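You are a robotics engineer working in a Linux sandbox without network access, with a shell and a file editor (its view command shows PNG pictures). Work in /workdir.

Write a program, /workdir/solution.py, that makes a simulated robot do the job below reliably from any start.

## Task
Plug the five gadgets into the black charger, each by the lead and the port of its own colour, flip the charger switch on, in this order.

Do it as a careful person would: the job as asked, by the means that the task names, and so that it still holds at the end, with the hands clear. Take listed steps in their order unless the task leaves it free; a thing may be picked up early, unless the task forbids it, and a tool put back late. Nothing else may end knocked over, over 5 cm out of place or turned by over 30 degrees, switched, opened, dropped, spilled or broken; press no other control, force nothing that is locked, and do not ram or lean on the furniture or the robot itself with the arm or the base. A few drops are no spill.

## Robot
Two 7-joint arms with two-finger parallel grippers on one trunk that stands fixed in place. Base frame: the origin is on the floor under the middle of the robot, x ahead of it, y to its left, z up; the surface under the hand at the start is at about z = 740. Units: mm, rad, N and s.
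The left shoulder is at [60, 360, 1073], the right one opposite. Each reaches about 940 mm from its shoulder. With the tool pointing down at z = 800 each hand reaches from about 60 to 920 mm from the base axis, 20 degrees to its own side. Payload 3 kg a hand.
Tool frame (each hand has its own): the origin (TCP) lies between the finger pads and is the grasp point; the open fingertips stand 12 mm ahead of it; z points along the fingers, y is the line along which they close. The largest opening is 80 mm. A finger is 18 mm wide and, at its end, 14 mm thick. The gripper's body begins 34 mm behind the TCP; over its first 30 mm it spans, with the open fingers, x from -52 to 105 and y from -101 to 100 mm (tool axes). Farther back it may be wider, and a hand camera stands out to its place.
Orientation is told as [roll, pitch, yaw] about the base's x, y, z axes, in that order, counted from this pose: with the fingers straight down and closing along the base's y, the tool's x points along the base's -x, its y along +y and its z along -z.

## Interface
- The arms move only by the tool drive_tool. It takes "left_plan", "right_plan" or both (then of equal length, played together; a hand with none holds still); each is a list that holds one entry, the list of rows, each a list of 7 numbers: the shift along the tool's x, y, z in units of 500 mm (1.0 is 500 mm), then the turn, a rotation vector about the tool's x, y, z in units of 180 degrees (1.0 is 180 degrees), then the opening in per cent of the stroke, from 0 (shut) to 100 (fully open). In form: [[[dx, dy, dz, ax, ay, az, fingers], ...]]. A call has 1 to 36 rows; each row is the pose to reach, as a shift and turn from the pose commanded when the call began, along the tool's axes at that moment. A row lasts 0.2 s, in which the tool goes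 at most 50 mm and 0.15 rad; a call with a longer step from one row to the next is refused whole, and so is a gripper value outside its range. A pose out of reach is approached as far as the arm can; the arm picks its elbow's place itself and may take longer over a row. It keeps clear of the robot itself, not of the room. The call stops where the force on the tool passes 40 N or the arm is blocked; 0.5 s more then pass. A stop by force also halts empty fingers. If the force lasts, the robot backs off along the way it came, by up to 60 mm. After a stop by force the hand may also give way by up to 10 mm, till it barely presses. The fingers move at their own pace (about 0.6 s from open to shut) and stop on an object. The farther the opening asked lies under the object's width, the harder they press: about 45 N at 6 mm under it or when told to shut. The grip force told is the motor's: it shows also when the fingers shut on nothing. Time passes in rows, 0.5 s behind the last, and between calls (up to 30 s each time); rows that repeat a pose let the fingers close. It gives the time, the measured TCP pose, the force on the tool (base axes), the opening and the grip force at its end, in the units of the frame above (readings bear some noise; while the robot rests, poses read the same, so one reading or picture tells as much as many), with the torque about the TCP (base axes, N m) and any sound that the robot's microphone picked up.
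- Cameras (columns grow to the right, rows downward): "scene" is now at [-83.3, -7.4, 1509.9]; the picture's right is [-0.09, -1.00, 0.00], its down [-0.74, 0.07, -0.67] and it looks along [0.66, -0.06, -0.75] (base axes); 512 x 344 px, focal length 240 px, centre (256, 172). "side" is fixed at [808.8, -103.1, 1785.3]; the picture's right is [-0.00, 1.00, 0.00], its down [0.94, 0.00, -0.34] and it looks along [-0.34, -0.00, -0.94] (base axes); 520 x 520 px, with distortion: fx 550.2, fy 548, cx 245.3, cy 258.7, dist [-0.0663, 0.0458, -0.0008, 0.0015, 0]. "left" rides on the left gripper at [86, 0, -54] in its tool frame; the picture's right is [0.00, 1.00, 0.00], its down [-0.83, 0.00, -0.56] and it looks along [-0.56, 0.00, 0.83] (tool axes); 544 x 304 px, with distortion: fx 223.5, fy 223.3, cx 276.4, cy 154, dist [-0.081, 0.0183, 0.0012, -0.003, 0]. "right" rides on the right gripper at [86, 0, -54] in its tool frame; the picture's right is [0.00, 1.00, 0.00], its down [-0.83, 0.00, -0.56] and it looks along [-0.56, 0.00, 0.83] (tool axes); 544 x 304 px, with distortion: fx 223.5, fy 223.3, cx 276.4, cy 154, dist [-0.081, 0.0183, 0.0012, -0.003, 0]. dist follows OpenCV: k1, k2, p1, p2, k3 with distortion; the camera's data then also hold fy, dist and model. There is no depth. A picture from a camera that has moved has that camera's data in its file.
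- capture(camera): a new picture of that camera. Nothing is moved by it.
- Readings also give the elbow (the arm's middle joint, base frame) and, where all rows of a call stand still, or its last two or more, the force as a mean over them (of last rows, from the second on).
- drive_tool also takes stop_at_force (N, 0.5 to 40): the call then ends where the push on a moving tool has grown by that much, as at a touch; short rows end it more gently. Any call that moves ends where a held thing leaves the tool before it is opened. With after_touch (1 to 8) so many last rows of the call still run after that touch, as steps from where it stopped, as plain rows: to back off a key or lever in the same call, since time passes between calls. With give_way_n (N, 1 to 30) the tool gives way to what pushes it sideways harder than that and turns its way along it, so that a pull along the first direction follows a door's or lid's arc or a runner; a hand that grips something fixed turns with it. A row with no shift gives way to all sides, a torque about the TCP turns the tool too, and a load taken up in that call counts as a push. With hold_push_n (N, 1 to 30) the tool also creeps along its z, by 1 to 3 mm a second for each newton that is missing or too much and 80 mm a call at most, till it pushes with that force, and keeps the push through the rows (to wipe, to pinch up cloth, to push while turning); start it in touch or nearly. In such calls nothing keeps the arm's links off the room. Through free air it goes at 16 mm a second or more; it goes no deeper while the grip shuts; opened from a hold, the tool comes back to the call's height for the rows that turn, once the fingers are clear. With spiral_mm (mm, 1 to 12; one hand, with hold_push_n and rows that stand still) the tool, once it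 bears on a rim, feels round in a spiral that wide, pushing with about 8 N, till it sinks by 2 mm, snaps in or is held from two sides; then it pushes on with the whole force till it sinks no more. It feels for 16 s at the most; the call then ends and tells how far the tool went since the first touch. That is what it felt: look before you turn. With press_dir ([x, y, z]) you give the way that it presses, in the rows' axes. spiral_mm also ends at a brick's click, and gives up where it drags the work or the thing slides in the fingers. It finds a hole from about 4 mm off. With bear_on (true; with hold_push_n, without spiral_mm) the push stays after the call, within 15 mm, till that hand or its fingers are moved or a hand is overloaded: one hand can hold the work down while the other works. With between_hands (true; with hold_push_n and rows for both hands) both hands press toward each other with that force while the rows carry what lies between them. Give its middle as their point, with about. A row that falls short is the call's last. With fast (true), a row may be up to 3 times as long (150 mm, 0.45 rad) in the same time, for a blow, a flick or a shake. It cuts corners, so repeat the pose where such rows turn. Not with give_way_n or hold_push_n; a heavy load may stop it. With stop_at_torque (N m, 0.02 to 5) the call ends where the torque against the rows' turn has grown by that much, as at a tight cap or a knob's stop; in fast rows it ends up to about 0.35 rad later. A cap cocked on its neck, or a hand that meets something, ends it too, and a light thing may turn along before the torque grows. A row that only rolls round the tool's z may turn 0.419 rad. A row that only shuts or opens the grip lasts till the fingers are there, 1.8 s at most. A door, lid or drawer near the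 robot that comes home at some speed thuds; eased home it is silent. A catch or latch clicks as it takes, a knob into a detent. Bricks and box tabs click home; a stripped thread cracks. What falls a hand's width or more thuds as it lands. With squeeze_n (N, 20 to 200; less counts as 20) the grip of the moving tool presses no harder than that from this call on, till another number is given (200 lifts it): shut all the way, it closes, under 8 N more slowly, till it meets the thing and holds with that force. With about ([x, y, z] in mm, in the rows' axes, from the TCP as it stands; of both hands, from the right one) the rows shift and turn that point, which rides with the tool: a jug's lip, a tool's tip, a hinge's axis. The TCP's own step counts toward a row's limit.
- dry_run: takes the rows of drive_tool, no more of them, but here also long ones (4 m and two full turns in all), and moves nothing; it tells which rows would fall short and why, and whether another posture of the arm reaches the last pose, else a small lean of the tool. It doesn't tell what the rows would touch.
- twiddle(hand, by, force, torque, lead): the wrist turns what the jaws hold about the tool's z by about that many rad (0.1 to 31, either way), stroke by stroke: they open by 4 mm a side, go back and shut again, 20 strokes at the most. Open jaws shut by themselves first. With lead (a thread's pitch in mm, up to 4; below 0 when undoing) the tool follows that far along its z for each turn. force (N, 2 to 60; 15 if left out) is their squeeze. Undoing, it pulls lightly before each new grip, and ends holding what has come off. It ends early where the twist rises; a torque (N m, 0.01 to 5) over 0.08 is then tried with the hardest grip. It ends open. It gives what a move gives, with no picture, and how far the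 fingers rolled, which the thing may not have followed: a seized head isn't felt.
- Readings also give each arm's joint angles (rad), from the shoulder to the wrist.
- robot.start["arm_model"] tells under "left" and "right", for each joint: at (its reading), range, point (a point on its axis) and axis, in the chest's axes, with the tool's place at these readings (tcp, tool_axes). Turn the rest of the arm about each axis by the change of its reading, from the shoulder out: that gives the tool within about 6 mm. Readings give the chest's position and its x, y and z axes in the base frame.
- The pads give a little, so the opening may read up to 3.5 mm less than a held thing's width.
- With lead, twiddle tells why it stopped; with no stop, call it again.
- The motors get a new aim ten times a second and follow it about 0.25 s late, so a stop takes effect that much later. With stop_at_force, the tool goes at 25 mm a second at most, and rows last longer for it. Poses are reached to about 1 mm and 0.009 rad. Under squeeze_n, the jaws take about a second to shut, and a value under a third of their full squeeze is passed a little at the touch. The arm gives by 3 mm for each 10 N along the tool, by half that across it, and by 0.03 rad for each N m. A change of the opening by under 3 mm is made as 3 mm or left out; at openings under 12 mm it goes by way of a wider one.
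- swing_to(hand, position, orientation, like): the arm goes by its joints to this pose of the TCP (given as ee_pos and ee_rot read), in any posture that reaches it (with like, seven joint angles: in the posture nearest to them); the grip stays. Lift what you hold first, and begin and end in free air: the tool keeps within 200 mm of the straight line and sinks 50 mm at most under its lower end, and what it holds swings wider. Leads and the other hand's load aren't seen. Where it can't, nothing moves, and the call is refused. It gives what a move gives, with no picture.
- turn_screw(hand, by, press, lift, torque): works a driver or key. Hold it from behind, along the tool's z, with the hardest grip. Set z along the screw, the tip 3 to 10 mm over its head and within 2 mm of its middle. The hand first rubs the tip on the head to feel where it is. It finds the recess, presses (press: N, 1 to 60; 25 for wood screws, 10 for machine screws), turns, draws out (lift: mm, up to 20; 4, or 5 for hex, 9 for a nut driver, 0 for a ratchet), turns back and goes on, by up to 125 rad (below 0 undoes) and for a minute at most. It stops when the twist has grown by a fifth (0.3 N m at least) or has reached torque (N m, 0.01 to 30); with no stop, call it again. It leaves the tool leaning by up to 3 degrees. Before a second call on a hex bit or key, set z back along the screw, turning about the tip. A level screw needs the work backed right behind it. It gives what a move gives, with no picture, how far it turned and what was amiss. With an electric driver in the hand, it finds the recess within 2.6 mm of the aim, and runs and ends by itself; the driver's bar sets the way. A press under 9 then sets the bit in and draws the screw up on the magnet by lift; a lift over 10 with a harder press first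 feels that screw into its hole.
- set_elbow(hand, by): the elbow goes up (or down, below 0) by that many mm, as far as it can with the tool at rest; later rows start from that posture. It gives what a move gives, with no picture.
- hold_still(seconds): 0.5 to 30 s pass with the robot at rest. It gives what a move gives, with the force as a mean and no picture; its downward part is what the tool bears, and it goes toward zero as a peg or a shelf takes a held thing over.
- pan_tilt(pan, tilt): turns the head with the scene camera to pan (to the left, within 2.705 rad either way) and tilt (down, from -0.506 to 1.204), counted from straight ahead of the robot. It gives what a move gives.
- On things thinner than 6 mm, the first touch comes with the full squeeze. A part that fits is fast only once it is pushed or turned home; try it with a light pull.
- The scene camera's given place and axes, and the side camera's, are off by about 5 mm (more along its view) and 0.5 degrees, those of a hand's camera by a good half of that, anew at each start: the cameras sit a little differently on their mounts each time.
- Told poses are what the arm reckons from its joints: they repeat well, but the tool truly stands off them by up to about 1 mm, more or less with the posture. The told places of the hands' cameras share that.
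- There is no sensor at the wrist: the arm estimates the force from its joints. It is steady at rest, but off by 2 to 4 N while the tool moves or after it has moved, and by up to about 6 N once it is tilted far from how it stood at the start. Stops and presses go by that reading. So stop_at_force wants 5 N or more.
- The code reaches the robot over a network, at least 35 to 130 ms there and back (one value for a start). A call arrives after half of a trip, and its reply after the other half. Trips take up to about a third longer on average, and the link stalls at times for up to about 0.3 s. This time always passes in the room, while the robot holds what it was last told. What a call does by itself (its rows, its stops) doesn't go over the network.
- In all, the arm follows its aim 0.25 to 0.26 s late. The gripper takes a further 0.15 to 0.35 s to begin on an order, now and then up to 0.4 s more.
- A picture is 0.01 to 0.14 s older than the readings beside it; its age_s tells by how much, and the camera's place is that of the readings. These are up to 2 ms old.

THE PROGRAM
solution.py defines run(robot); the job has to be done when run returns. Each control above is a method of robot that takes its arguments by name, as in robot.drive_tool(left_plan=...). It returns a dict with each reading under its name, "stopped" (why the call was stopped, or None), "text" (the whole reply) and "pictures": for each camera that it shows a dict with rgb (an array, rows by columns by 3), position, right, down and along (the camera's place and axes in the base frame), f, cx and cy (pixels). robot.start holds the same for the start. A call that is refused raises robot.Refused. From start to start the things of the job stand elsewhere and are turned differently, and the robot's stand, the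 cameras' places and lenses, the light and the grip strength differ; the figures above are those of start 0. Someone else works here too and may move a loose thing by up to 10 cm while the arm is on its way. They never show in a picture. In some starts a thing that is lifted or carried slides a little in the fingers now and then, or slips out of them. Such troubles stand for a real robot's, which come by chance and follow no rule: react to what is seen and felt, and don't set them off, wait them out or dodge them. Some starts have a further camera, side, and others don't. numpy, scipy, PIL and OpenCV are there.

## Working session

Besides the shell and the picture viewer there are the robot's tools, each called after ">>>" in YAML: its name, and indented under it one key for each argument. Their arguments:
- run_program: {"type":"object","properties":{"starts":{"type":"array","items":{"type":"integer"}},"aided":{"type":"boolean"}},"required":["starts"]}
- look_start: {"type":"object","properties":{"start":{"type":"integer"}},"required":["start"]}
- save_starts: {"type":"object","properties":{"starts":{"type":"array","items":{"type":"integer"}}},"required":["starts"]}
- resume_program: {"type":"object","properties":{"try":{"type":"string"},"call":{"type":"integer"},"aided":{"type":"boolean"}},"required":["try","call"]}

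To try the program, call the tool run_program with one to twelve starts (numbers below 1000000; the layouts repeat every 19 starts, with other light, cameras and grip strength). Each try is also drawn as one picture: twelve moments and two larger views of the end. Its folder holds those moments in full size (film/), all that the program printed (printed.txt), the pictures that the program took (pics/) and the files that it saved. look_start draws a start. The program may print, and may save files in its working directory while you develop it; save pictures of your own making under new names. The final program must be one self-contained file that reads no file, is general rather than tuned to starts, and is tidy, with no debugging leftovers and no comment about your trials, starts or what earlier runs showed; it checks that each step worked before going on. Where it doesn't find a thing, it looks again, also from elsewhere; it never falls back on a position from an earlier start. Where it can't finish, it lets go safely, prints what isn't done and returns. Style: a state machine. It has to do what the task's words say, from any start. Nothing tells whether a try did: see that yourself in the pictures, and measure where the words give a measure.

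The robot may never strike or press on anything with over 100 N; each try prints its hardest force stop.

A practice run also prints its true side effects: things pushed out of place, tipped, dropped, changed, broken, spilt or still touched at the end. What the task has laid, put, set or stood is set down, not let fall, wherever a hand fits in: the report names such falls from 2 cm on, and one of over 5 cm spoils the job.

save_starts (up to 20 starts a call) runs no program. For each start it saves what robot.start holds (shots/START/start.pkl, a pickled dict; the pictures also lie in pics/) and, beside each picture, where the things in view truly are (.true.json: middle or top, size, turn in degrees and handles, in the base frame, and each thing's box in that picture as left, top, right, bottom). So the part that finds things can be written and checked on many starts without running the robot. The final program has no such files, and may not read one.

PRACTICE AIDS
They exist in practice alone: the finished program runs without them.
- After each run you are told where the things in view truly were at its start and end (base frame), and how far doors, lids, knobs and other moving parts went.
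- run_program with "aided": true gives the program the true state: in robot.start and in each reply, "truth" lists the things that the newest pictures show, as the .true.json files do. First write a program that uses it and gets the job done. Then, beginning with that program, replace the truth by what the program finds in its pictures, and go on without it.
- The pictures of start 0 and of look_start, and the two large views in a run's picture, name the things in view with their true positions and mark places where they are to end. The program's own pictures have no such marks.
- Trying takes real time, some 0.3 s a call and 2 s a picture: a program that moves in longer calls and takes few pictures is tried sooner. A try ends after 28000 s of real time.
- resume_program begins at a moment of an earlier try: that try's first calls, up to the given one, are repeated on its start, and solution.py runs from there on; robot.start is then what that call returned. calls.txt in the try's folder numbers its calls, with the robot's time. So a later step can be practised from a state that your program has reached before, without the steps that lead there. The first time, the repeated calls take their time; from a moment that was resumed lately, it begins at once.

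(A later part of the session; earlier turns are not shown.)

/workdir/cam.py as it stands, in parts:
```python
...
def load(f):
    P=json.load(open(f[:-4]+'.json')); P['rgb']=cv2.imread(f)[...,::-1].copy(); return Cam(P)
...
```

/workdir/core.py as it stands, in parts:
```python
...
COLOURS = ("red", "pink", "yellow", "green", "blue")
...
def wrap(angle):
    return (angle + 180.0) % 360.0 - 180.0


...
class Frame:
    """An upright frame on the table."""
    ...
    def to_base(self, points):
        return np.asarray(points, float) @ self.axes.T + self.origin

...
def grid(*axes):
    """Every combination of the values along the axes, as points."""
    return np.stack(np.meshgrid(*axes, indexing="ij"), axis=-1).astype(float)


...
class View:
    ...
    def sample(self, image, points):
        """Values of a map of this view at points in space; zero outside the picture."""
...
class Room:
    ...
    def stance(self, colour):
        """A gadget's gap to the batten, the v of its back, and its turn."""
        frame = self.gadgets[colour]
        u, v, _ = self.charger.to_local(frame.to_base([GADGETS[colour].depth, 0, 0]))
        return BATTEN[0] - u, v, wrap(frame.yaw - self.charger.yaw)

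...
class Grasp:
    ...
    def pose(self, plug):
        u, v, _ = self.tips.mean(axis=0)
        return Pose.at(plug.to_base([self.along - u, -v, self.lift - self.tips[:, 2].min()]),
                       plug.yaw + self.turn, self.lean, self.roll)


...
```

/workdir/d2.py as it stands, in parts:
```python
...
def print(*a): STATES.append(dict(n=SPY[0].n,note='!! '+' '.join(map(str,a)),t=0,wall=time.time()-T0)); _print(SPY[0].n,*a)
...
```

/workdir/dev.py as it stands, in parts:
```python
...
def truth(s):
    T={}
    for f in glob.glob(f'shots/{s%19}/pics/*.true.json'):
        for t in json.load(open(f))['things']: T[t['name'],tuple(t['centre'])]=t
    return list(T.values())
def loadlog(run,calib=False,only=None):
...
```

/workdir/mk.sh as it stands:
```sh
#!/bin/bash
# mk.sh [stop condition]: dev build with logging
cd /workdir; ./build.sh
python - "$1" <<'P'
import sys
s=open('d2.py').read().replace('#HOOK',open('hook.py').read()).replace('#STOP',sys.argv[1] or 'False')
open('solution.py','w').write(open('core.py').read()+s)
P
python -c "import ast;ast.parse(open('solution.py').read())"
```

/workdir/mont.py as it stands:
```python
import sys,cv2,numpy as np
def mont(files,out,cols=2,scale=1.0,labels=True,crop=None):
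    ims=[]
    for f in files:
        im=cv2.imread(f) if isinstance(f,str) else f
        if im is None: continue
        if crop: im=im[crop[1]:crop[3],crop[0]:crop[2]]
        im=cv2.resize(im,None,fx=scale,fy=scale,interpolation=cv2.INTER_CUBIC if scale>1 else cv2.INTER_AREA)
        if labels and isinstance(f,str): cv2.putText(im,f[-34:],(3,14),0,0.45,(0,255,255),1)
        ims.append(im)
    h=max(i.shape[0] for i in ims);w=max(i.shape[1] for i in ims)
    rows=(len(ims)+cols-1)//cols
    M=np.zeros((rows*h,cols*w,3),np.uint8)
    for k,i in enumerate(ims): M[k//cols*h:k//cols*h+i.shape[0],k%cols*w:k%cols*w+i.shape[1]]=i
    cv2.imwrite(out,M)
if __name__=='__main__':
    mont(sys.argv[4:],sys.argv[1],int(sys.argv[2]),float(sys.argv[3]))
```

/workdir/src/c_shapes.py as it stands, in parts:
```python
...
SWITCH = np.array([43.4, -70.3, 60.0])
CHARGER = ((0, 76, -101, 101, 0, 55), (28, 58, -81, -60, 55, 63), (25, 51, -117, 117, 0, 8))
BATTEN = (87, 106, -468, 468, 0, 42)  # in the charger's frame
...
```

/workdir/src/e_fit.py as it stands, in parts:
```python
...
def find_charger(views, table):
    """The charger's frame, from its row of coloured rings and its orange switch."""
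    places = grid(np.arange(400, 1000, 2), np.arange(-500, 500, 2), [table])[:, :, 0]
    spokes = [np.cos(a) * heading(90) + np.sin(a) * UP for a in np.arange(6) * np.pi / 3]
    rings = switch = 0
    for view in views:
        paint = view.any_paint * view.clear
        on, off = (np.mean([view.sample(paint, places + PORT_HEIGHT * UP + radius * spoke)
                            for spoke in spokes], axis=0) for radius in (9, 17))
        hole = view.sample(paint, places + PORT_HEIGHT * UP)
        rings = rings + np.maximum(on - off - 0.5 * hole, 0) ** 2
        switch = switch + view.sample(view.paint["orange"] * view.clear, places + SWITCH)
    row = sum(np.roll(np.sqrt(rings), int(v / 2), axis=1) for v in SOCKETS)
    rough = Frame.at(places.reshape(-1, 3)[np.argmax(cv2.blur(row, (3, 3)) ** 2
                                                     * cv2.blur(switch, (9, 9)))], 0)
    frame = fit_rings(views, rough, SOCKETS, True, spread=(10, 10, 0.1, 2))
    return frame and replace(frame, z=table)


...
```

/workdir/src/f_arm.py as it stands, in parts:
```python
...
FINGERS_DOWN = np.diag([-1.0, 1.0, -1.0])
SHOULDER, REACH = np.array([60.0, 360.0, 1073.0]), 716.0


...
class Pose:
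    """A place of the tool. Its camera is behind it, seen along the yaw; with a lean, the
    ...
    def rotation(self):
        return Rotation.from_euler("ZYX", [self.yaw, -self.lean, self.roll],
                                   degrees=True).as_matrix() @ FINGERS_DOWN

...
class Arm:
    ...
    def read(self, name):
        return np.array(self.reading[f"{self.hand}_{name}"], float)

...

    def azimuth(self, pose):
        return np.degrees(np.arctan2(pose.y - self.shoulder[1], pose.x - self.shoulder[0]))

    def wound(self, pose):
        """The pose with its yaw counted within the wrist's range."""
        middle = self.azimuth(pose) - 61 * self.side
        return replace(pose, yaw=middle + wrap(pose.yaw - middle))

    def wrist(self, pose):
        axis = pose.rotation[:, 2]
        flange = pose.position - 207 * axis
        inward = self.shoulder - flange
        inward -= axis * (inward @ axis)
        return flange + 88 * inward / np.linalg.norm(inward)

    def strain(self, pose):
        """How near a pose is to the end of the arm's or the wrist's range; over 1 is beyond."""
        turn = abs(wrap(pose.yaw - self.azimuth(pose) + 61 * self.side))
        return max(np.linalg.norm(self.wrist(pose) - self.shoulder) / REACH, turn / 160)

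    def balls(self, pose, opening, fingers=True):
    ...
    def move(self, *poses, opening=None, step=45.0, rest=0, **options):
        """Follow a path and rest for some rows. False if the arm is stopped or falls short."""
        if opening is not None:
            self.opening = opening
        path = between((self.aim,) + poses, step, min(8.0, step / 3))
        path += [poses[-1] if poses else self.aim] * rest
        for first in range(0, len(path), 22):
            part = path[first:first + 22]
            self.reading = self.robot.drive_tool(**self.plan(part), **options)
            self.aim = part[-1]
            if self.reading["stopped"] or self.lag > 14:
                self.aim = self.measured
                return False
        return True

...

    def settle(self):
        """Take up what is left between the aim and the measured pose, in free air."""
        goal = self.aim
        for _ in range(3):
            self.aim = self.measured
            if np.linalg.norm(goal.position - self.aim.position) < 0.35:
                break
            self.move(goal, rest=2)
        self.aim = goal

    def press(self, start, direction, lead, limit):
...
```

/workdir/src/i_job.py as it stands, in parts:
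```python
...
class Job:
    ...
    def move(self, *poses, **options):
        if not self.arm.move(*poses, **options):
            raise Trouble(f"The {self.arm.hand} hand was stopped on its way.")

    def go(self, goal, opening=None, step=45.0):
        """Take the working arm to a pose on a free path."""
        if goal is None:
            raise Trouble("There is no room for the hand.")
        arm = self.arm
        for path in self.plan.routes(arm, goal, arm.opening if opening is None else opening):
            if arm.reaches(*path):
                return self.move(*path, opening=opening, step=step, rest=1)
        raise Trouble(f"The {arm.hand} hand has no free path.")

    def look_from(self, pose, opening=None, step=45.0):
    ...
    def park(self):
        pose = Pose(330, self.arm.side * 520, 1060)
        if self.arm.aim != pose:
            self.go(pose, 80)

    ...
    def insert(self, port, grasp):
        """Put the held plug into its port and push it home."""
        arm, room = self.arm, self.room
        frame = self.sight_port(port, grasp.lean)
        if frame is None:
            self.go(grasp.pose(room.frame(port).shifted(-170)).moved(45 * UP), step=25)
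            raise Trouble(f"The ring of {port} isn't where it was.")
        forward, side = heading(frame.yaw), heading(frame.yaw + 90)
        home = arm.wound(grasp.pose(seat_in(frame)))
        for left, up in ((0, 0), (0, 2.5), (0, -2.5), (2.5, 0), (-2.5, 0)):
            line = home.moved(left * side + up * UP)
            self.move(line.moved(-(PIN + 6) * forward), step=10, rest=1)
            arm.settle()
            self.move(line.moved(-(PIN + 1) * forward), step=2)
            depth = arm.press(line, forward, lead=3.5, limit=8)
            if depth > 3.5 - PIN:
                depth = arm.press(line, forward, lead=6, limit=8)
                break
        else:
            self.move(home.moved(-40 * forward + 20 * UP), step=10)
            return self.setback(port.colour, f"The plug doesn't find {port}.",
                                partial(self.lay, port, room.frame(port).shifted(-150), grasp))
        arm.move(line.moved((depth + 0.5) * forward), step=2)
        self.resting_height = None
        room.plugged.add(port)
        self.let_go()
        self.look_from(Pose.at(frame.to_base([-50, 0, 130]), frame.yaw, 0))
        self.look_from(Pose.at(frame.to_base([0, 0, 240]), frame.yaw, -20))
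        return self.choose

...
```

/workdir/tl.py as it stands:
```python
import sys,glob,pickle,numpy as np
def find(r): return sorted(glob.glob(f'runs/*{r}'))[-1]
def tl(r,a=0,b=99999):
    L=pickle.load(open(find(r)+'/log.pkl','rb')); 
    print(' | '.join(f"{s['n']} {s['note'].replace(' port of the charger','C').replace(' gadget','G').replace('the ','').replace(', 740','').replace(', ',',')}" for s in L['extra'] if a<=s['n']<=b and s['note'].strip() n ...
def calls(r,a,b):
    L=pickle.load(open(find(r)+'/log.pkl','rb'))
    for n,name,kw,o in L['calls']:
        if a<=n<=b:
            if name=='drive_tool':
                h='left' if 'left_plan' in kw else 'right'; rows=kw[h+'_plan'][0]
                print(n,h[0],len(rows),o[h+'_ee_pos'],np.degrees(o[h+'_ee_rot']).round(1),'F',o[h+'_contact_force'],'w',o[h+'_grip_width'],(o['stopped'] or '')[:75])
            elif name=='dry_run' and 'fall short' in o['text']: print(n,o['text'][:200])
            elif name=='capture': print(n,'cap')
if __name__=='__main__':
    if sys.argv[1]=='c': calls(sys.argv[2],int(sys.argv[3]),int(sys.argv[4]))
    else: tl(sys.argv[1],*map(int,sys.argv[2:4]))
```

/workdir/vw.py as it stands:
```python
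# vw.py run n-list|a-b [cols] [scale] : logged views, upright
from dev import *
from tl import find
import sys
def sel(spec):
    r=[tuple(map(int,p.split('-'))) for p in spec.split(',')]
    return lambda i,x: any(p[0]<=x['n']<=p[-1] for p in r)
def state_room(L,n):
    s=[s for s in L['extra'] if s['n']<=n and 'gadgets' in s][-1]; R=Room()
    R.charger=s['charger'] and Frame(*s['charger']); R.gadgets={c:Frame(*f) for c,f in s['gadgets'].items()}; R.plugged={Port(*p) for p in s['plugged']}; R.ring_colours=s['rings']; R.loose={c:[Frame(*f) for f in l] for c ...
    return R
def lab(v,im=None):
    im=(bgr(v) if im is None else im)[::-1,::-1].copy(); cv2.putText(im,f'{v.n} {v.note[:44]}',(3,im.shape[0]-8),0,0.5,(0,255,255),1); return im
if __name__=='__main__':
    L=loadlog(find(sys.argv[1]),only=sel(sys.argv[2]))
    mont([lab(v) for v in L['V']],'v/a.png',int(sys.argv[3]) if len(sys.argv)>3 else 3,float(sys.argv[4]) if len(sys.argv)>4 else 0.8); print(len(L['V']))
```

```bash
cd /workdir && python - <<'P'
from dev import *
import collections
names=collections.Counter()
for s in range(19):
    for t in truth(s): names[t['name']]+=1
print(names)
T=truth(0)
for t in T:
    if 'plug' not in t['name'] and 'lead' not in t['name']: print(t)
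P
ls runs/010_start0; cat runs/010_start0/printed.txt | head; ls runs/009_start114 runs/006_start0
```

```text
Counter({'green plug': 38, 'red plug': 38, 'yellow plug': 38, 'blue plug': 38, 'pink plug': 38, 'green lead': 19, 'red lead': 19, 'yellow lead': 19, 'blue lead': 19, 'pink lead': 19, 'charger switch': 19})
{'name': 'charger switch', 'centre': [707.0, -120.0, 797.0], 'handles': [[716.0, -120.0, 801.0]], 'moves': 'turns', 'axis': [0.0, 1.0, 0.0], 'pivot': [707.0, -120.0, 794.0], 'now': -9.0, 'shut_open': [-9.0, 9.0], 'box': [141, 166, 155, 181]}
calls.txt
film
film.png
log.pkl
pics
printed.txt
solution.py
166 The fingers didn't get the yellow plug.
225 The plug doesn't find the pink port of the charger.
271 The left hand has no free path.
274 Not done: the red port of the charger has no plug in it; the red gadget has no plug in it; the pink port of the charger has no plug in it; the pink gadget has no plug in it; the yellow port of the charger has no plug in it; the yellow gadget has no plug in it; the green port of the charger has no plug in it; the green gadget has no plug in it; the blue port of the charger has no plug in it; the blue gadget has no plug in it; the charger isn't switched on.
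runs/006_start0:
1.pkl
calls.txt
film
film.png
pics
printed.txt
solution.py

runs/009_start114:
calls.txt
film
film.png
log.pkl
pics
printed.txt
solution.py
```

```bash
cd /workdir && python - <<'P'
import pickle,glob,re,collections
for r in sorted(glob.glob('runs/*/log.pkl')):
    L=pickle.load(open(r,'rb')); 
    keys=set(); snd=collections.Counter()
    for n,name,kw,o in L['calls']:
        keys|=set(o)
        for l in o.get('text','').split('\n'):
            if re.search('sound|click|thud|heard',l): snd[l[:150]]+=1
    print(r,dict(snd))
print(keys)
print(L['calls'][5][3]['text'])
P
python tl.py c 010_start0 196 226
```

```text
runs/009_start114/log.pkl {}
runs/009_start115/log.pkl {}
runs/009_start116/log.pkl {}
runs/009_start117/log.pkl {}
runs/009_start118/log.pkl {}
runs/009_start119/log.pkl {}
runs/009_start120/log.pkl {}
runs/009_start121/log.pkl {}
runs/009_start122/log.pkl {}
runs/009_start123/log.pkl {}
runs/010_start0/log.pkl {}
runs/010_start1/log.pkl {}
runs/010_start3/log.pkl {}
runs/010_start7/log.pkl {}
{'left_joint angles', 'right_grip_width', 'right_ee_rot', 'left_ee_rot', 'left_ee_pos', 'chest position', 'stopped in row 8 (right hand)', 'left_grasp_force', 'stopped in row 9 (right hand)', "right joints allow a turn about the tool's z of", 'right_ee_pos', 'chest axes', 'stopped in row 7 (right hand)', 'text', 'right_grasp_force', 'left_mean force', 'head pan, tilt', 'stopped in row 10 (right hand)', 't', 'taken', 'left_grip_width', 'right_joint angles', 'stopped in row 17 (right hand)', 'right_mean force', 'right_contact_force', 'right_moment', 'left_contact_force', 'left_moment', 'stopped', 'right_elbow', 'left_elbow', 'every row is in reach', "left joints allow a turn about the tool's z of"}
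t: 7.6
left_ee_pos: [330.0, 519.8, 1059.7]
left_ee_rot: [0.0, 0.0, 0.0]
left_contact_force: [-1.0, 0.4, 0.8]
left_mean force: [-0.81, 0.36, 0.5]
left_moment: [-0.02, 0.0, -0.03]
left_grip_width: 80.0
left_grasp_force: 0.1
left_joint angles: [-0.154, -0.799, -0.354, 2.768, -0.276, 1.155, -0.293]
left_elbow: [-115.1, 362.1, 1348.8]
right_ee_pos: [329.6, -520.2, 1059.9]
right_ee_rot: [0.0, 0.002, 0.0]
right_contact_force: [0.4, 1.6, 1.4]
right_mean force: [0.13, 1.02, 1.12]
right_moment: [0.0, 0.14, -0.06]
right_grip_width: 80.0
right_grasp_force: 0.1
right_joint angles: [-0.197, -0.787, -0.316, 2.768, -0.244, 1.148, -0.321]
right_elbow: [-110.1, -352.2, 1351.1]
right joints allow a turn about the tool's z of: [3.491, -4.014]
chest position: [0.1, 0.1, 1073.1]
chest axes: [[1.0, -0.0001, 0.0], [0.0001, 1.0, 0.0], [0.0, 0.0, 1.0]]
head pan, tilt: [-0.143, 0.801]
196 r 3 [631.1, 25.7, 777.4] [  0.  -24.3  -0.5] F [-4.9, -1.7, 2.0] w 11.0 
197 r 3 [631.9, 25.7, 777.4] [ -0.1 -24.2  -0.5] F [-8.8, -2.5, 2.9] w 11.0 
198 r 2 [632.6, 25.6, 777.3] [  0.  -24.4  -0.6] F [-8.3, -3.4, 3.9] w 11.0 
199 r 2 [632.7, 25.6, 777.4] [ -0.1 -24.2  -0.5] F [-10.3, -3.3, 2.9] w 11.0 
200 r 3 [623.8, 26.1, 779.4] [  0.  -24.4  -0.4] F [1.5, 0.7, 0.0] w 11.0 
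201 r 3 [628.4, 26.5, 779.0] [  0.  -24.4  -0.4] F [-0.2, 0.9, -0.4] w 11.0 
202 r 3 [631.1, 25.7, 778.0] [  0.  -24.2  -0.4] F [-4.2, 0.5, -1.6] w 11.0 
203 r 3 [632.1, 25.6, 778.1] [  0.  -24.1  -0.4] F [-7.6, 0.0, -0.8] w 11.0 
204 r 2 [632.4, 25.6, 778.1] [  0.  -24.1  -0.4] F [-8.5, -0.3, -0.4] w 11.0 
205 r 3 [623.9, 26.1, 774.5] [ -0.3 -24.2  -0.3] F [2.1, 0.3, 1.2] w 11.0 
206 r 3 [628.5, 26.2, 774.7] [ -0.3 -24.2  -0.3] F [-1.1, 1.0, 0.4] w 11.0 
207 r 3 [629.2, 26.5, 774.6] [ -0.4 -24.   -0.3] F [-9.0, -0.4, 1.6] w 11.0 
208 r 2 [629.2, 26.5, 774.6] [ -0.4 -24.   -0.3] F [-9.0, -0.4, 1.8] w 11.0 
209 r 2 [624.5, 28.6, 776.5] [ -0.3 -24.2  -0.3] F [-0.1, 0.2, 0.2] w 11.0 
210 r 3 [623.5, 28.6, 777.7] [  0.2 -24.2  -0.1] F [1.1, 0.8, 0.3] w 11.0 
211 r 3 [623.3, 27.8, 776.3] [ -0.3 -23.7   0.2] F [-0.6, 1.3, 0.6] w 11.0 
212 r 3 [624.4, 28.6, 776.4] [  0.2 -24.2  -0.5] F [-0.6, 1.0, 0.2] w 11.0 
213 r 3 [628.8, 28.8, 776.4] [  0.2 -24.2  -0.5] F [-0.7, 1.0, 0.8] w 11.0 
214 r 3 [629.2, 29.0, 776.7] [  0.2 -24.   -0.5] F [-9.3, -1.5, 2.3] w 11.0 
215 r 2 [629.2, 29.0, 776.8] [  0.2 -24.   -0.5] F [-11.9, -1.8, 2.7] w 11.0 
216 r 3 [624.4, 23.5, 776.1] [  0.2 -24.2  -0.6] F [-0.2, 2.1, -0.6] w 11.0 
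217 r 3 [624.1, 22.9, 777.5] [  0.2 -24.2   0. ] F [0.1, 0.6, 0.1] w 11.0 
218 r 3 [624.2, 23.9, 777.3] [ -0.3 -23.7   0.2] F [0.7, 0.3, 0.0] w 11.0 
219 r 3 [622.9, 23.2, 776.5] [  0.3 -24.2  -0.1] F [0.7, 0.2, -0.4] w 11.0 
220 r 3 [628.5, 23.1, 776.1] [  0.2 -24.2   0. ] F [0.1, 0.4, 0.6] w 11.0 
221 r 3 [630.2, 25.3, 777.7] [  0.3 -24.3   0.2] F [-1.5, 2.8, 0.9] w 11.0 
222 r 2 [631.4, 25.0, 777.6] [  0.3 -24.2   0.2] F [-4.5, 3.1, 1.1] w 11.0 
223 r 2 [631.9, 25.1, 777.6] [  0.3 -24.2   0.2] F [-7.0, 2.8, 1.6] w 11.0 
224 r 2 [631.9, 25.1, 777.6] [  0.3 -24.1   0.2] F [-8.3, 2.4, 1.8] w 11.0 
225 r 5 [598.4, 25.9, 796.7] [  0.2 -24.2   0. ] F [1.0, 0.2, -1.0] w 11.0 
```

```bash
cd /workdir && ls runs; head -c 3000 runs/006_start0/printed.txt; echo; grep -il "click\|sound" runs/*/printed.txt runs/*/calls.txt
```

```text
002_start0
003_start0
004_start0
005_start1
006_start0
008_start28
008_start3
008_start31
008_start7
009_start114
009_start115
009_start116
009_start117
009_start118
009_start119
009_start120
009_start121
009_start122
009_start123
010_start0
010_start1
010_start3
010_start7
011_start0
{'stopped': None, 'text': 'left hand would fall short: row 1, 2, 3, 4, 5, 6 (row 1: the arm would meet the other arm; short by 6.0 mm and 0.0 rad; no clear posture reaches the last pose from here)', 'left hand would fall short': 'row 1, 2, 3, 4, 5, 6 (row 1: the arm would meet the other arm; short by 6.0 mm and 0.0 rad; no clear posture reaches the last pose from here)', 'pictures': {}}
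{'stopped': None, 'text': 'left hand would fall short: row 4, 5, 6, 7, 8, 9, 10, 11, 12, 13, 14, 15, 16, 17 (row 4: the arm would meet the other arm; short by 3.0 mm and 0.14 rad; another posture of the arm reaches the last pose)', 'left hand would fall short': 'row 4, 5, 6, 7, 8, 9, 10, 11, 12, 13, 14, 15, 16, 17 (row 4: the arm would meet the other arm; short by 3.0 mm and 0.14 rad; another posture of the arm reaches the last pose)', 'pictures': {}}
{'stopped': None, 'text': 'left hand would fall short: row 4, 5, 6, 7, 8, 9 (row 4: the arm would meet the other arm; short by 3.0 mm and 0.087 rad; no clear posture reaches the last pose from here; it does with the tool turned by [-0.122, -0.209, -0.105] rad about the base axes)', 'left hand would fall short': 'row 4, 5, 6, 7, 8, 9 (row 4: the arm would meet the other arm; short by 3.0 mm and 0.087 rad; no clear posture reaches the last pose from here; it does with the tool turned by [-0.122, -0.209, -0.105] rad about the base axes)', 'pictures': {}}
===== 0 0
t=21.4 left n=1 at [625.7 -87.7 779.7] err [-0.3  0.3  0.2] aerr [-0.002 -0.004 -0.004] F [-1.3, 0.0, -0.9] M [-0.51, -0.1, 0.26] w 11.0 gf 45.0 stop None pics [] wall 2.2
t=22.9 left n=3 at [633.  -87.7 779.2] err [-2.   0.3 -0.3] aerr [ 0.     0.001 -0.002] F [-6.8, 2.2, -2.0] M [-0.18, -0.18, 0.12] w 11.0 gf 44.7 stop None pics [] wall 3.5
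t=24.7 left n=6 at [639.  -87.8 779.1] err [-6.   0.2 -0.4] aerr [ 0.002  0.005 -0.001] F [-17.8, 3.1, 1.2] M [0.03, -0.06, 0.32] w 11.0 gf 44.5 stop None pics [] wall 3.2
t=25.9 left n=3 at [639.  -87.7 779. ] err [-2.   0.3 -0.5] aerr [ 0.     0.001 -0.001] F [-7.1, 1.5, -0.9] M [0.01, -0.03, 0.2] w 11.0 gf 44.9 stop None pics [] wall 1.3
t=27.1 left n=3 at [638.9 -87.6 778.9] err [ 0.9  0.4 -0.6] aerr [-0.003 -0.002 -0.004] F [1.0, -1.3, -3.1] M [-0.01, -0.1, 0.11] w 11.0 gf 45.3 stop None pics [] wall 1.6
t=28.3 left n=3 at [638.8 -87.6 778.9] err [ 2.8  0.4 -0.6] aerr [-0.003 -0.004 -0.004] F [6.5, -3.4, -4.3] M [-0.02, -0.15, 0.06] w 11.0 gf 44.5 stop None pics [] wall 1.2
t=29.5 left n=3 at [637.3 -87.7 779. ] err [ 3.3  0.3 -0.5] aerr [-0.005 -0.004 -0.005] F [8.0, -4.2, -4.1] M [-0.01, -0.07, 0.04] w 11.0 gf 44.6 stop None pics [] wall 1.9
t=30.6 left n=3 at [633.9 -87.6 778.8] err [ 1.9  0.4 -0.7] aerr [-0.003 -0.004 -0.003] F [5.0, -2.2, -3.5] M [-0.01, -0.16, 0.17] w 11.0 gf 45.5 stop None pics [] wall 2.0
t=31.6 left n=2 at [626.1 -87.4 779.6] err [0.1 0.6 0.1] aerr [-0.002 -0.004 -0.004] F [-0.4, 0.6, -0.6] M [-0.17, -0.15, 0.11] w 11.0 gf 44.9 stop None pics [] wall 2.3
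===== 1.5 0
t=32.4 left n=1 at [626.3
```

```bash
cd /workdir && python tl.py 010_start7 0 9999 3000; python - <<'P'
from vw import *
L=pickle.load(open('runs/010_start7/log.pkl','rb'))
for s in L['extra']:
    if 'gadgets' in s and s['gadgets'] and s['note'].startswith(('push','carry')):
        R=state_room(L,s['n']); print(s['n'],s['note'],{c[0]:np.round(R.stance(c)).astype(int).tolist() for c in COLOURS})
P
```

```text
0 survey  | 34 push pink left | 50 push blue left | 64 push yellow right | 77 push yellow right | 88 push yellow right | 99 push yellow right | 110 push yellow right | 121 push yellow right | 132 push yellow right | 143 push yellow right | 154 push yellow right | 165 push yellow right | 176 push yellow right | 187 push green right | 200 push yellow right | 213 carry red right | 230 !! The redG isn't where it was. | 230 recover  | 232 survey  | 266 !! Gadgets not found: red. | 266 survey  | 300 push pink left | 314 carry red right | 319 !! The redG isn't where it was. | 319 recover  | 321 survey  | 355 push pink left | 369 push red right | 374 carry green right | 380 !! The right hand was stopped on its way. | 380 recover  | 382 !! Not done: redC has no plug in it; redG has no plug in it; pinkC has no plug in it; pinkG has no plug in it; yellowC has no plug in it; yellowG has no plug in it; greenC has no plug in it; greenG has no plug in it; blueC has no plug in it; blueG has no plug in it; charger isn't switched on. wall 341
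34 push pink left {'r': [-135, -305, -9], 'p': [65, 173, 0], 'y': [67, -164, 11], 'g': [22, -270, 14], 'b': [16, 282, 5]}
50 push blue left {'r': [-135, -305, -9], 'p': [1, 174, 0], 'y': [67, -164, 11], 'g': [22, -270, 14], 'b': [16, 282, 5]}
64 push yellow right {'r': [-135, -305, -9], 'p': [1, 174, 0], 'y': [67, -164, 11], 'g': [22, -270, 14], 'b': [0, 282, 1]}
77 push yellow right {'r': [-135, -305, -9], 'p': [1, 174, 0], 'y': [40, -162, 6], 'g': [22, -270, 14], 'b': [0, 282, 1]}
88 push yellow right {'r': [-135, -305, -9], 'p': [1, 174, 0], 'y': [42, -163, 7], 'g': [22, -270, 14], 'b': [0, 282, 1]}
99 push yellow right {'r': [-135, -305, -9], 'p': [1, 174, 0], 'y': [41, -164, 5], 'g': [22, -270, 14], 'b': [0, 282, 1]}
110 push yellow right {'r': [-135, -305, -9], 'p': [1, 174, 0], 'y': [43, -164, 5], 'g': [22, -270, 14], 'b': [0, 282, 1]}
121 push yellow right {'r': [-135, -305, -9], 'p': [1, 174, 0], 'y': [42, -165, 4], 'g': [22, -270, 14], 'b': [0, 282, 1]}
132 push yellow right {'r': [-135, -305, -9], 'p': [1, 174, 0], 'y': [42, -167, 3], 'g': [22, -270, 14], 'b': [0, 282, 1]}
143 push yellow right {'r': [-135, -305, -9], 'p': [1, 174, 0], 'y': [48, -165, 6], 'g': [22, -270, 14], 'b': [0, 282, 1]}
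154 push yellow right {'r': [-135, -305, -9], 'p': [1, 174, 0], 'y': [42, -165, 5], 'g': [22, -270, 14], 'b': [0, 282, 1]}
165 push yellow right {'r': [-135, -305, -9], 'p': [1, 174, 0], 'y': [42, -166, 6], 'g': [22, -270, 14], 'b': [0, 282, 1]}
176 push yellow right {'r': [-135, -305, -9], 'p': [1, 174, 0], 'y': [42, -169, 4], 'g': [22, -270, 14], 'b': [0, 282, 1]}
187 push green right {'r': [-135, -305, -9], 'p': [1, 174, 0], 'y': [8, -170, 0], 'g': [22, -270, 14], 'b': [0, 282, 1]}
200 push yellow right {'r': [-135, -305, -9], 'p': [1, 174, 0], 'y': [8, -170, 0], 'g': [2, -270, 0], 'b': [0, 282, 1]}
213 carry red right {'r': [-135, -305, -9], 'p': [1, 174, 0], 'y': [2, -170, 0], 'g': [2, -270, 0], 'b': [0, 282, 1]}
300 push pink left {'r': [117, -466, -43], 'p': [0, 175, 2], 'y': [2, -171, 0], 'g': [73, -300, -46], 'b': [-1, 282, 0]}
314 carry red right {'r': [117, -466, -43], 'p': [2, 174, 0], 'y': [2, -171, 0], 'g': [73, -300, -46], 'b': [-1, 282, 0]}
355 push pink left {'r': [117, -412, 44], 'p': [1, 175, 2], 'y': [1, -171, 0], 'g': [76, -243, 44], 'b': [-1, 282, 1]}
369 push red right {'r': [117, -412, 44], 'p': [1, 174, 0], 'y': [1, -171, 0], 'g': [76, -243, 44], 'b': [-1, 282, 1]}
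374 carry green right {'r': [105, -380, 57], 'p': [1, 174, 0], 'y': [1, -171, 0], 'g': [76, -243, 44], 'b': [-1, 282, 1]}
```

```bash
cd /workdir && python tl.py c 010_start7 64 100;  python tl.py c 010_start7 176 188; python vw.py 010_start7 64-100 3 0.8
```

```text
64 cap
66 l 14 [330.0, 519.6, 1059.8] [-0.2 -0.1 -0.1] F [-0.2, -0.3, 0.2] w 80.0 
68 r 13 [632.0, -245.1, 889.5] [ 0.1  0.3 11.3] F [-0.5, 0.2, 1.4] w 80.0 
69 cap
71 r 9 [669.2, -237.9, 818.1] [  0.  -39.7  10.8] F [-0.2, 1.4, 1.9] w 36.5 
72 r 3 [688.6, -233.4, 777.7] [ -0.2 -40.   10.9] F [1.0, 0.2, 1.7] w 36.5 
73 r 22 [734.3, -221.5, 779.9] [  0.4 -39.9   4.4] F [-4.2, -1.4, 3.7] w 36.2 stopped in row 17 (right hand): the force on the tool changed by as much as
74 r 5 [700.6, -222.4, 817.1] [  0.2 -39.8   4.3] F [-0.2, 0.0, 0.7] w 36.5 
76 r 9 [664.4, -226.3, 887.8] [-0.2  0.   3.9] F [0.9, 0.7, 2.3] w 80.0 
77 cap
79 r 4 [657.5, -226.9, 887.5] [-0.2 -0.1  5.3] F [0.8, 0.1, 0.9] w 80.0 
80 cap
82 r 9 [695.1, -224.3, 815.9] [ -0.4 -40.1   5.8] F [-0.3, -0.9, 2.1] w 35.7 
83 r 3 [715.4, -222.6, 776.1] [ -0.4 -40.1   5.8] F [-0.8, 0.3, 2.1] w 35.7 
84 r 11 [732.9, -219.1, 777.8] [  0.  -40.3   4. ] F [-5.3, -1.0, 4.5] w 35.7 stopped in row 8 (right hand): the force on the tool changed by as much as 
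85 r 4 [698.7, -221.0, 816.3] [ -0.6 -40.2   3.9] F [0.1, -0.2, 1.3] w 35.7 
87 r 9 [663.9, -224.0, 887.9] [-0.3  0.1  3.5] F [0.1, 0.1, 0.7] w 80.0 
88 cap
90 r 4 [656.5, -232.6, 888.5] [-0.2  0.1  6.2] F [0.5, 1.2, 0.6] w 80.0 
91 cap
93 r 9 [695.3, -228.8, 816.4] [ -0.4 -39.6   7.2] F [0.4, 1.1, 2.1] w 36.2 
94 r 3 [714.2, -226.4, 776.4] [ -0.4 -39.6   7.2] F [-0.6, 0.8, 2.5] w 36.2 
95 r 12 [733.6, -222.9, 778.1] [ -0.1 -40.    4.8] F [-5.6, -1.0, 4.6] w 36.2 stopped in row 9 (right hand): the force on the tool changed by as much as 
96 r 5 [699.5, -223.0, 815.8] [ -0.8 -39.8   4.6] F [1.9, 0.1, 1.3] w 36.2 
98 r 9 [664.7, -227.5, 888.3] [0.  0.1 4.2] F [-0.3, 1.1, 1.4] w 79.5 
99 cap
176 cap
178 r 4 [654.6, -230.1, 889.4] [0.1 0.2 3.3] F [-0.2, 0.2, 0.8] w 80.0 
179 cap
181 r 9 [692.8, -227.2, 817.6] [  0.  -39.7   2.9] F [1.0, -1.1, 2.5] w 36.5 
182 r 3 [712.7, -226.7, 776.9] [  0.  -39.7   2.9] F [-0.4, 1.7, 2.0] w 36.5 
183 r 13 [758.9, -221.0, 777.8] [ -0.3 -39.8   0.3] F [-1.0, 0.9, 1.8] w 36.5 
184 r 5 [724.4, -221.1, 817.4] [ -0.4 -39.8   0.4] F [0.3, 2.3, 1.6] w 36.5 
186 r 9 [689.0, -221.3, 889.3] [-0.3  0.3 -0.2] F [0.8, 0.2, 1.2] w 79.5 
187 cap
7
```

View /workdir/v/a.png

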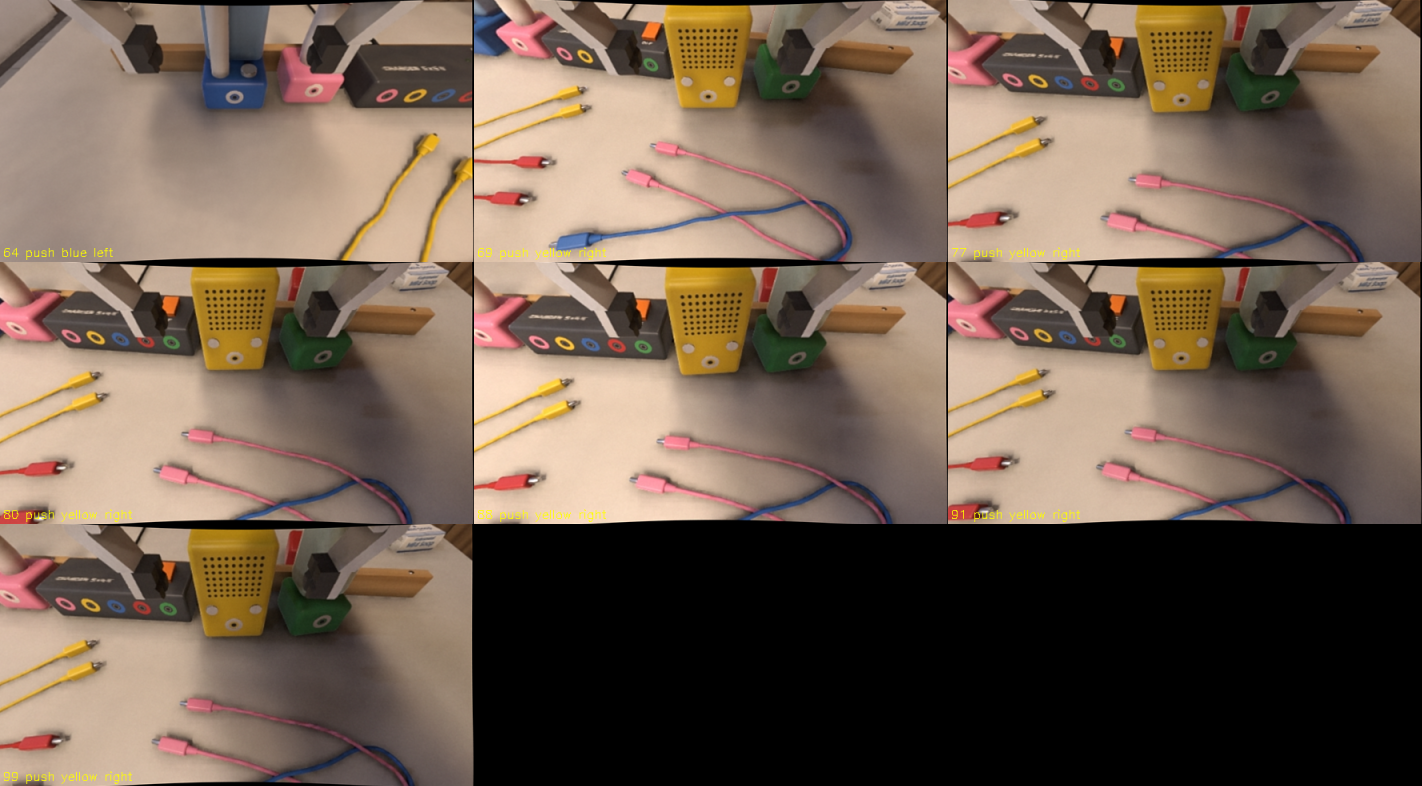

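```bash
cd /workdir && python - <<'P'
from vw import *
ims=[]
for r in ('009_start115','009_start116','009_start119','010_start7'):
    L=loadlog(find(r),only=lambda i,x:i<8)
    try: R=state_room(L,40); C=R.charger
    except Exception as e:
        D=pickle.load(open('rooms.pkl','rb'))[int(r[-3:])]; C=Frame(*D['charger'])
    for v in [L['V'][k] for k in (5,6,1)]:
        pts=C.to_base(grid(np.arange(110,-20,-0.4),np.arange(-60,-190,-0.4)*(1 if v.hand=='right' else -1),[4])[:,:,0])
        im=v.sample(v.rgb,pts).clip(0,255).astype(np.uint8)[...,::-1].copy()
        im=(255*(im/255.)**0.6).astype(np.uint8)
        cv2.rectangle(im,(int(41/.4),int((110-51)/.4)),(int(57/.4),int((110-25)/.4)),(0,255,0),1)
        ims.append(im)
mont(ims,'v/a.png',6,0.8)
P
```

```text
(no output)
```

View /workdir/v/a.png

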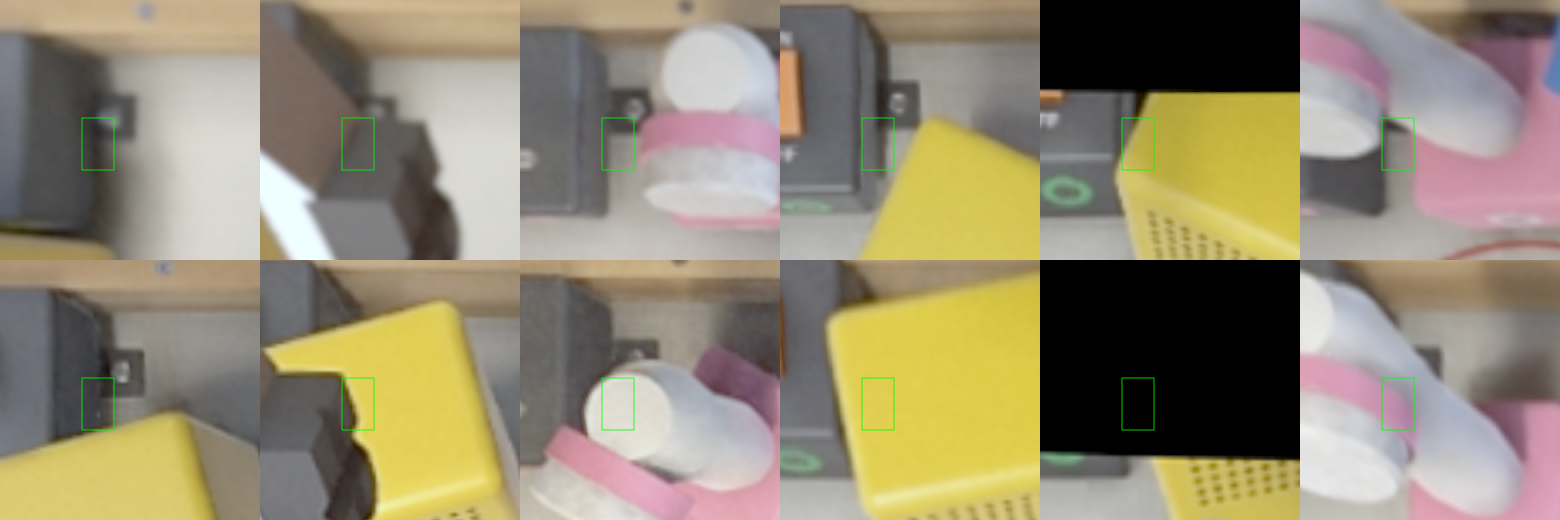

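```bash
cd /workdir && python - <<'P'
import re
def sub(path,a,b):
    s=open(path).read(); assert s.count(a)==1,(path,a,s.count(a)); open(path,'w').write(s.replace(a,b))
sub('src/c_shapes.py','(25, 51, -117, 117, 0, 8))','(41, 64, -128, 128, 0, 8))')
sub('src/e_fit.py','spread=(10, 10, 0.1, 2))','spread=(10, 10, 0.1, 0.15))')
f='src/f_arm.py'
sub(f,'''SHOULDER, REACH = np.array([60.0, 360.0, 1073.0]), 716.0
''','''SHOULDER, UPPER_ARM, FOREARM, REACH = np.array([60.0, 360.0, 1073.0]), 326.6, 392.8, 716.0
''')
sub(f,'''    def azimuth(self, pose):
        return np.degrees(np.arctan2(pose.y - self.shoulder[1], pose.x - self.shoulder[0]))

    def wound(self, pose):
        """The pose with its yaw counted within the wrist's range."""
        middle = self.azimuth(pose) - 61 * self.side
        return replace(pose, yaw=middle + wrap(pose.yaw - middle))
''','''    def twist(self, pose):
        """The wrist's turn from the middle of its range."""
        return wrap(pose.yaw + 45 * self.side)

    def wound(self, pose):
        """The pose with its yaw counted within the wrist's range."""
        return replace(pose, yaw=self.twist(pose) - 45 * self.side)
''')
sub(f,'''        turn = abs(wrap(pose.yaw - self.azimuth(pose) + 61 * self.side))
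        return max(np.linalg.norm(self.wrist(pose) - self.shoulder) / REACH, turn / 160)
''','''        line = self.wrist(pose) - self.shoulder
        length = np.linalg.norm(line)
        cosine = (length ** 2 + FOREARM ** 2 - UPPER_ARM ** 2) / (2 * length * FOREARM)
        bend = np.degrees(np.arccos(line @ pose.rotation[:, 2] / length) - np.arccos(min(cosine, 1)))
        return max(length / REACH, abs(self.twist(pose)) / 144, 1 - (bend + 12) / 200)
''')
sub(f,'''            if self.reading["stopped"] or self.lag > 14:
''','''            if self.reading["stopped"] or "out of reach" in self.reading["text"] or self.lag > 14:
''')
sub(f,'''    def settle(self):
        """Take up what is left between the aim and the measured pose, in free air."""
        goal = self.aim
        for _ in range(3):
            self.aim = self.measured
            if np.linalg.norm(goal.position - self.aim.position) < 0.35:
                break
            self.move(goal, rest=2)
        self.aim = goal
''','''    def reckon(self):
        """At rest in free air, correct the aim on record by the measured pose."""
        share = 1.0 if self.lag > 1.5 else 0.4
        self.aim = Pose(*np.average([astuple(self.aim), astuple(self.measured)], axis=0,
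                                    weights=[1 - share, share]))
''')
f='src/i_job.py'
sub(f,'''                return self.move(*path, opening=opening, step=step, rest=1)
''','''                self.move(*path, opening=opening, step=step, rest=1)
                return arm.reckon()
''')
sub(f,'''        pose = Pose(330, self.arm.side * 520, 1060)
        if self.arm.aim != pose:
''','''        pose = Pose(590, self.arm.side * 500, 1080)
        if np.linalg.norm(self.arm.aim.position - pose.position) > 10:
''')
sub(f,'''            arm.settle()
''','''            arm.reckon()
''')
P
grep -n "out of reach" -r runs/010_start*/calls.txt | head -3; python - <<'P'
import pickle,glob,collections
c=collections.Counter()
for r in glob.glob('runs/010*/log.pkl'):
    for n,name,kw,o in pickle.load(open(r,'rb'))['calls']:
        if name=='drive_tool':
            for l in o['text'].split('\n'):
                if not l.startswith(('left_','right_','t:','chest','head','left joints','right joints')): c[l[:230]]+=1
for k,v in c.most_common(20): print(v,k)
P
./mk.sh "name=='arrange'"
```

```text
630 stops so far: 1, the hardest at 40 N
6 stopped in row 9 (right hand): the force on the tool changed by as much as was asked; the commanded pose now lies on the row's line, as far along as the tool got
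2 stopped in row 8 (right hand): the force on the tool changed by as much as was asked; the commanded pose now lies on the row's line, as far along as the tool got
2 stopped in row 10 (right hand): the force on the tool changed by as much as was asked; the commanded pose now lies on the row's line, as far along as the tool got
1 stopped in row 17 (right hand): the force on the tool changed by as much as was asked; the commanded pose now lies on the row's line, as far along as the tool got
1 stopped in row 7 (right hand): the force on the tool changed by as much as was asked; the commanded pose now lies on the row's line, as far along as the tool got
1 left hand out of reach, approached as far as the arm can: row 3 (row 3: joint 6 at its end (1 is at the shoulder); short by 5.0 mm and 0.0 rad)
1 stopped in row 4 (left hand): the force on the tool changed by as much as was asked; the commanded pose now lies on the row's line, as far along as the tool got
1 left hand out of reach, approached as far as the arm can: row 2 (row 2: joint 6 at its end (1 is at the shoulder); short by 11.0 mm and 0.0 rad)
1 stopped in row 4 (left hand): the force on the tool passed its limit at 40 N (the readings are from after the stop); the commanded pose is now the measured one
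```

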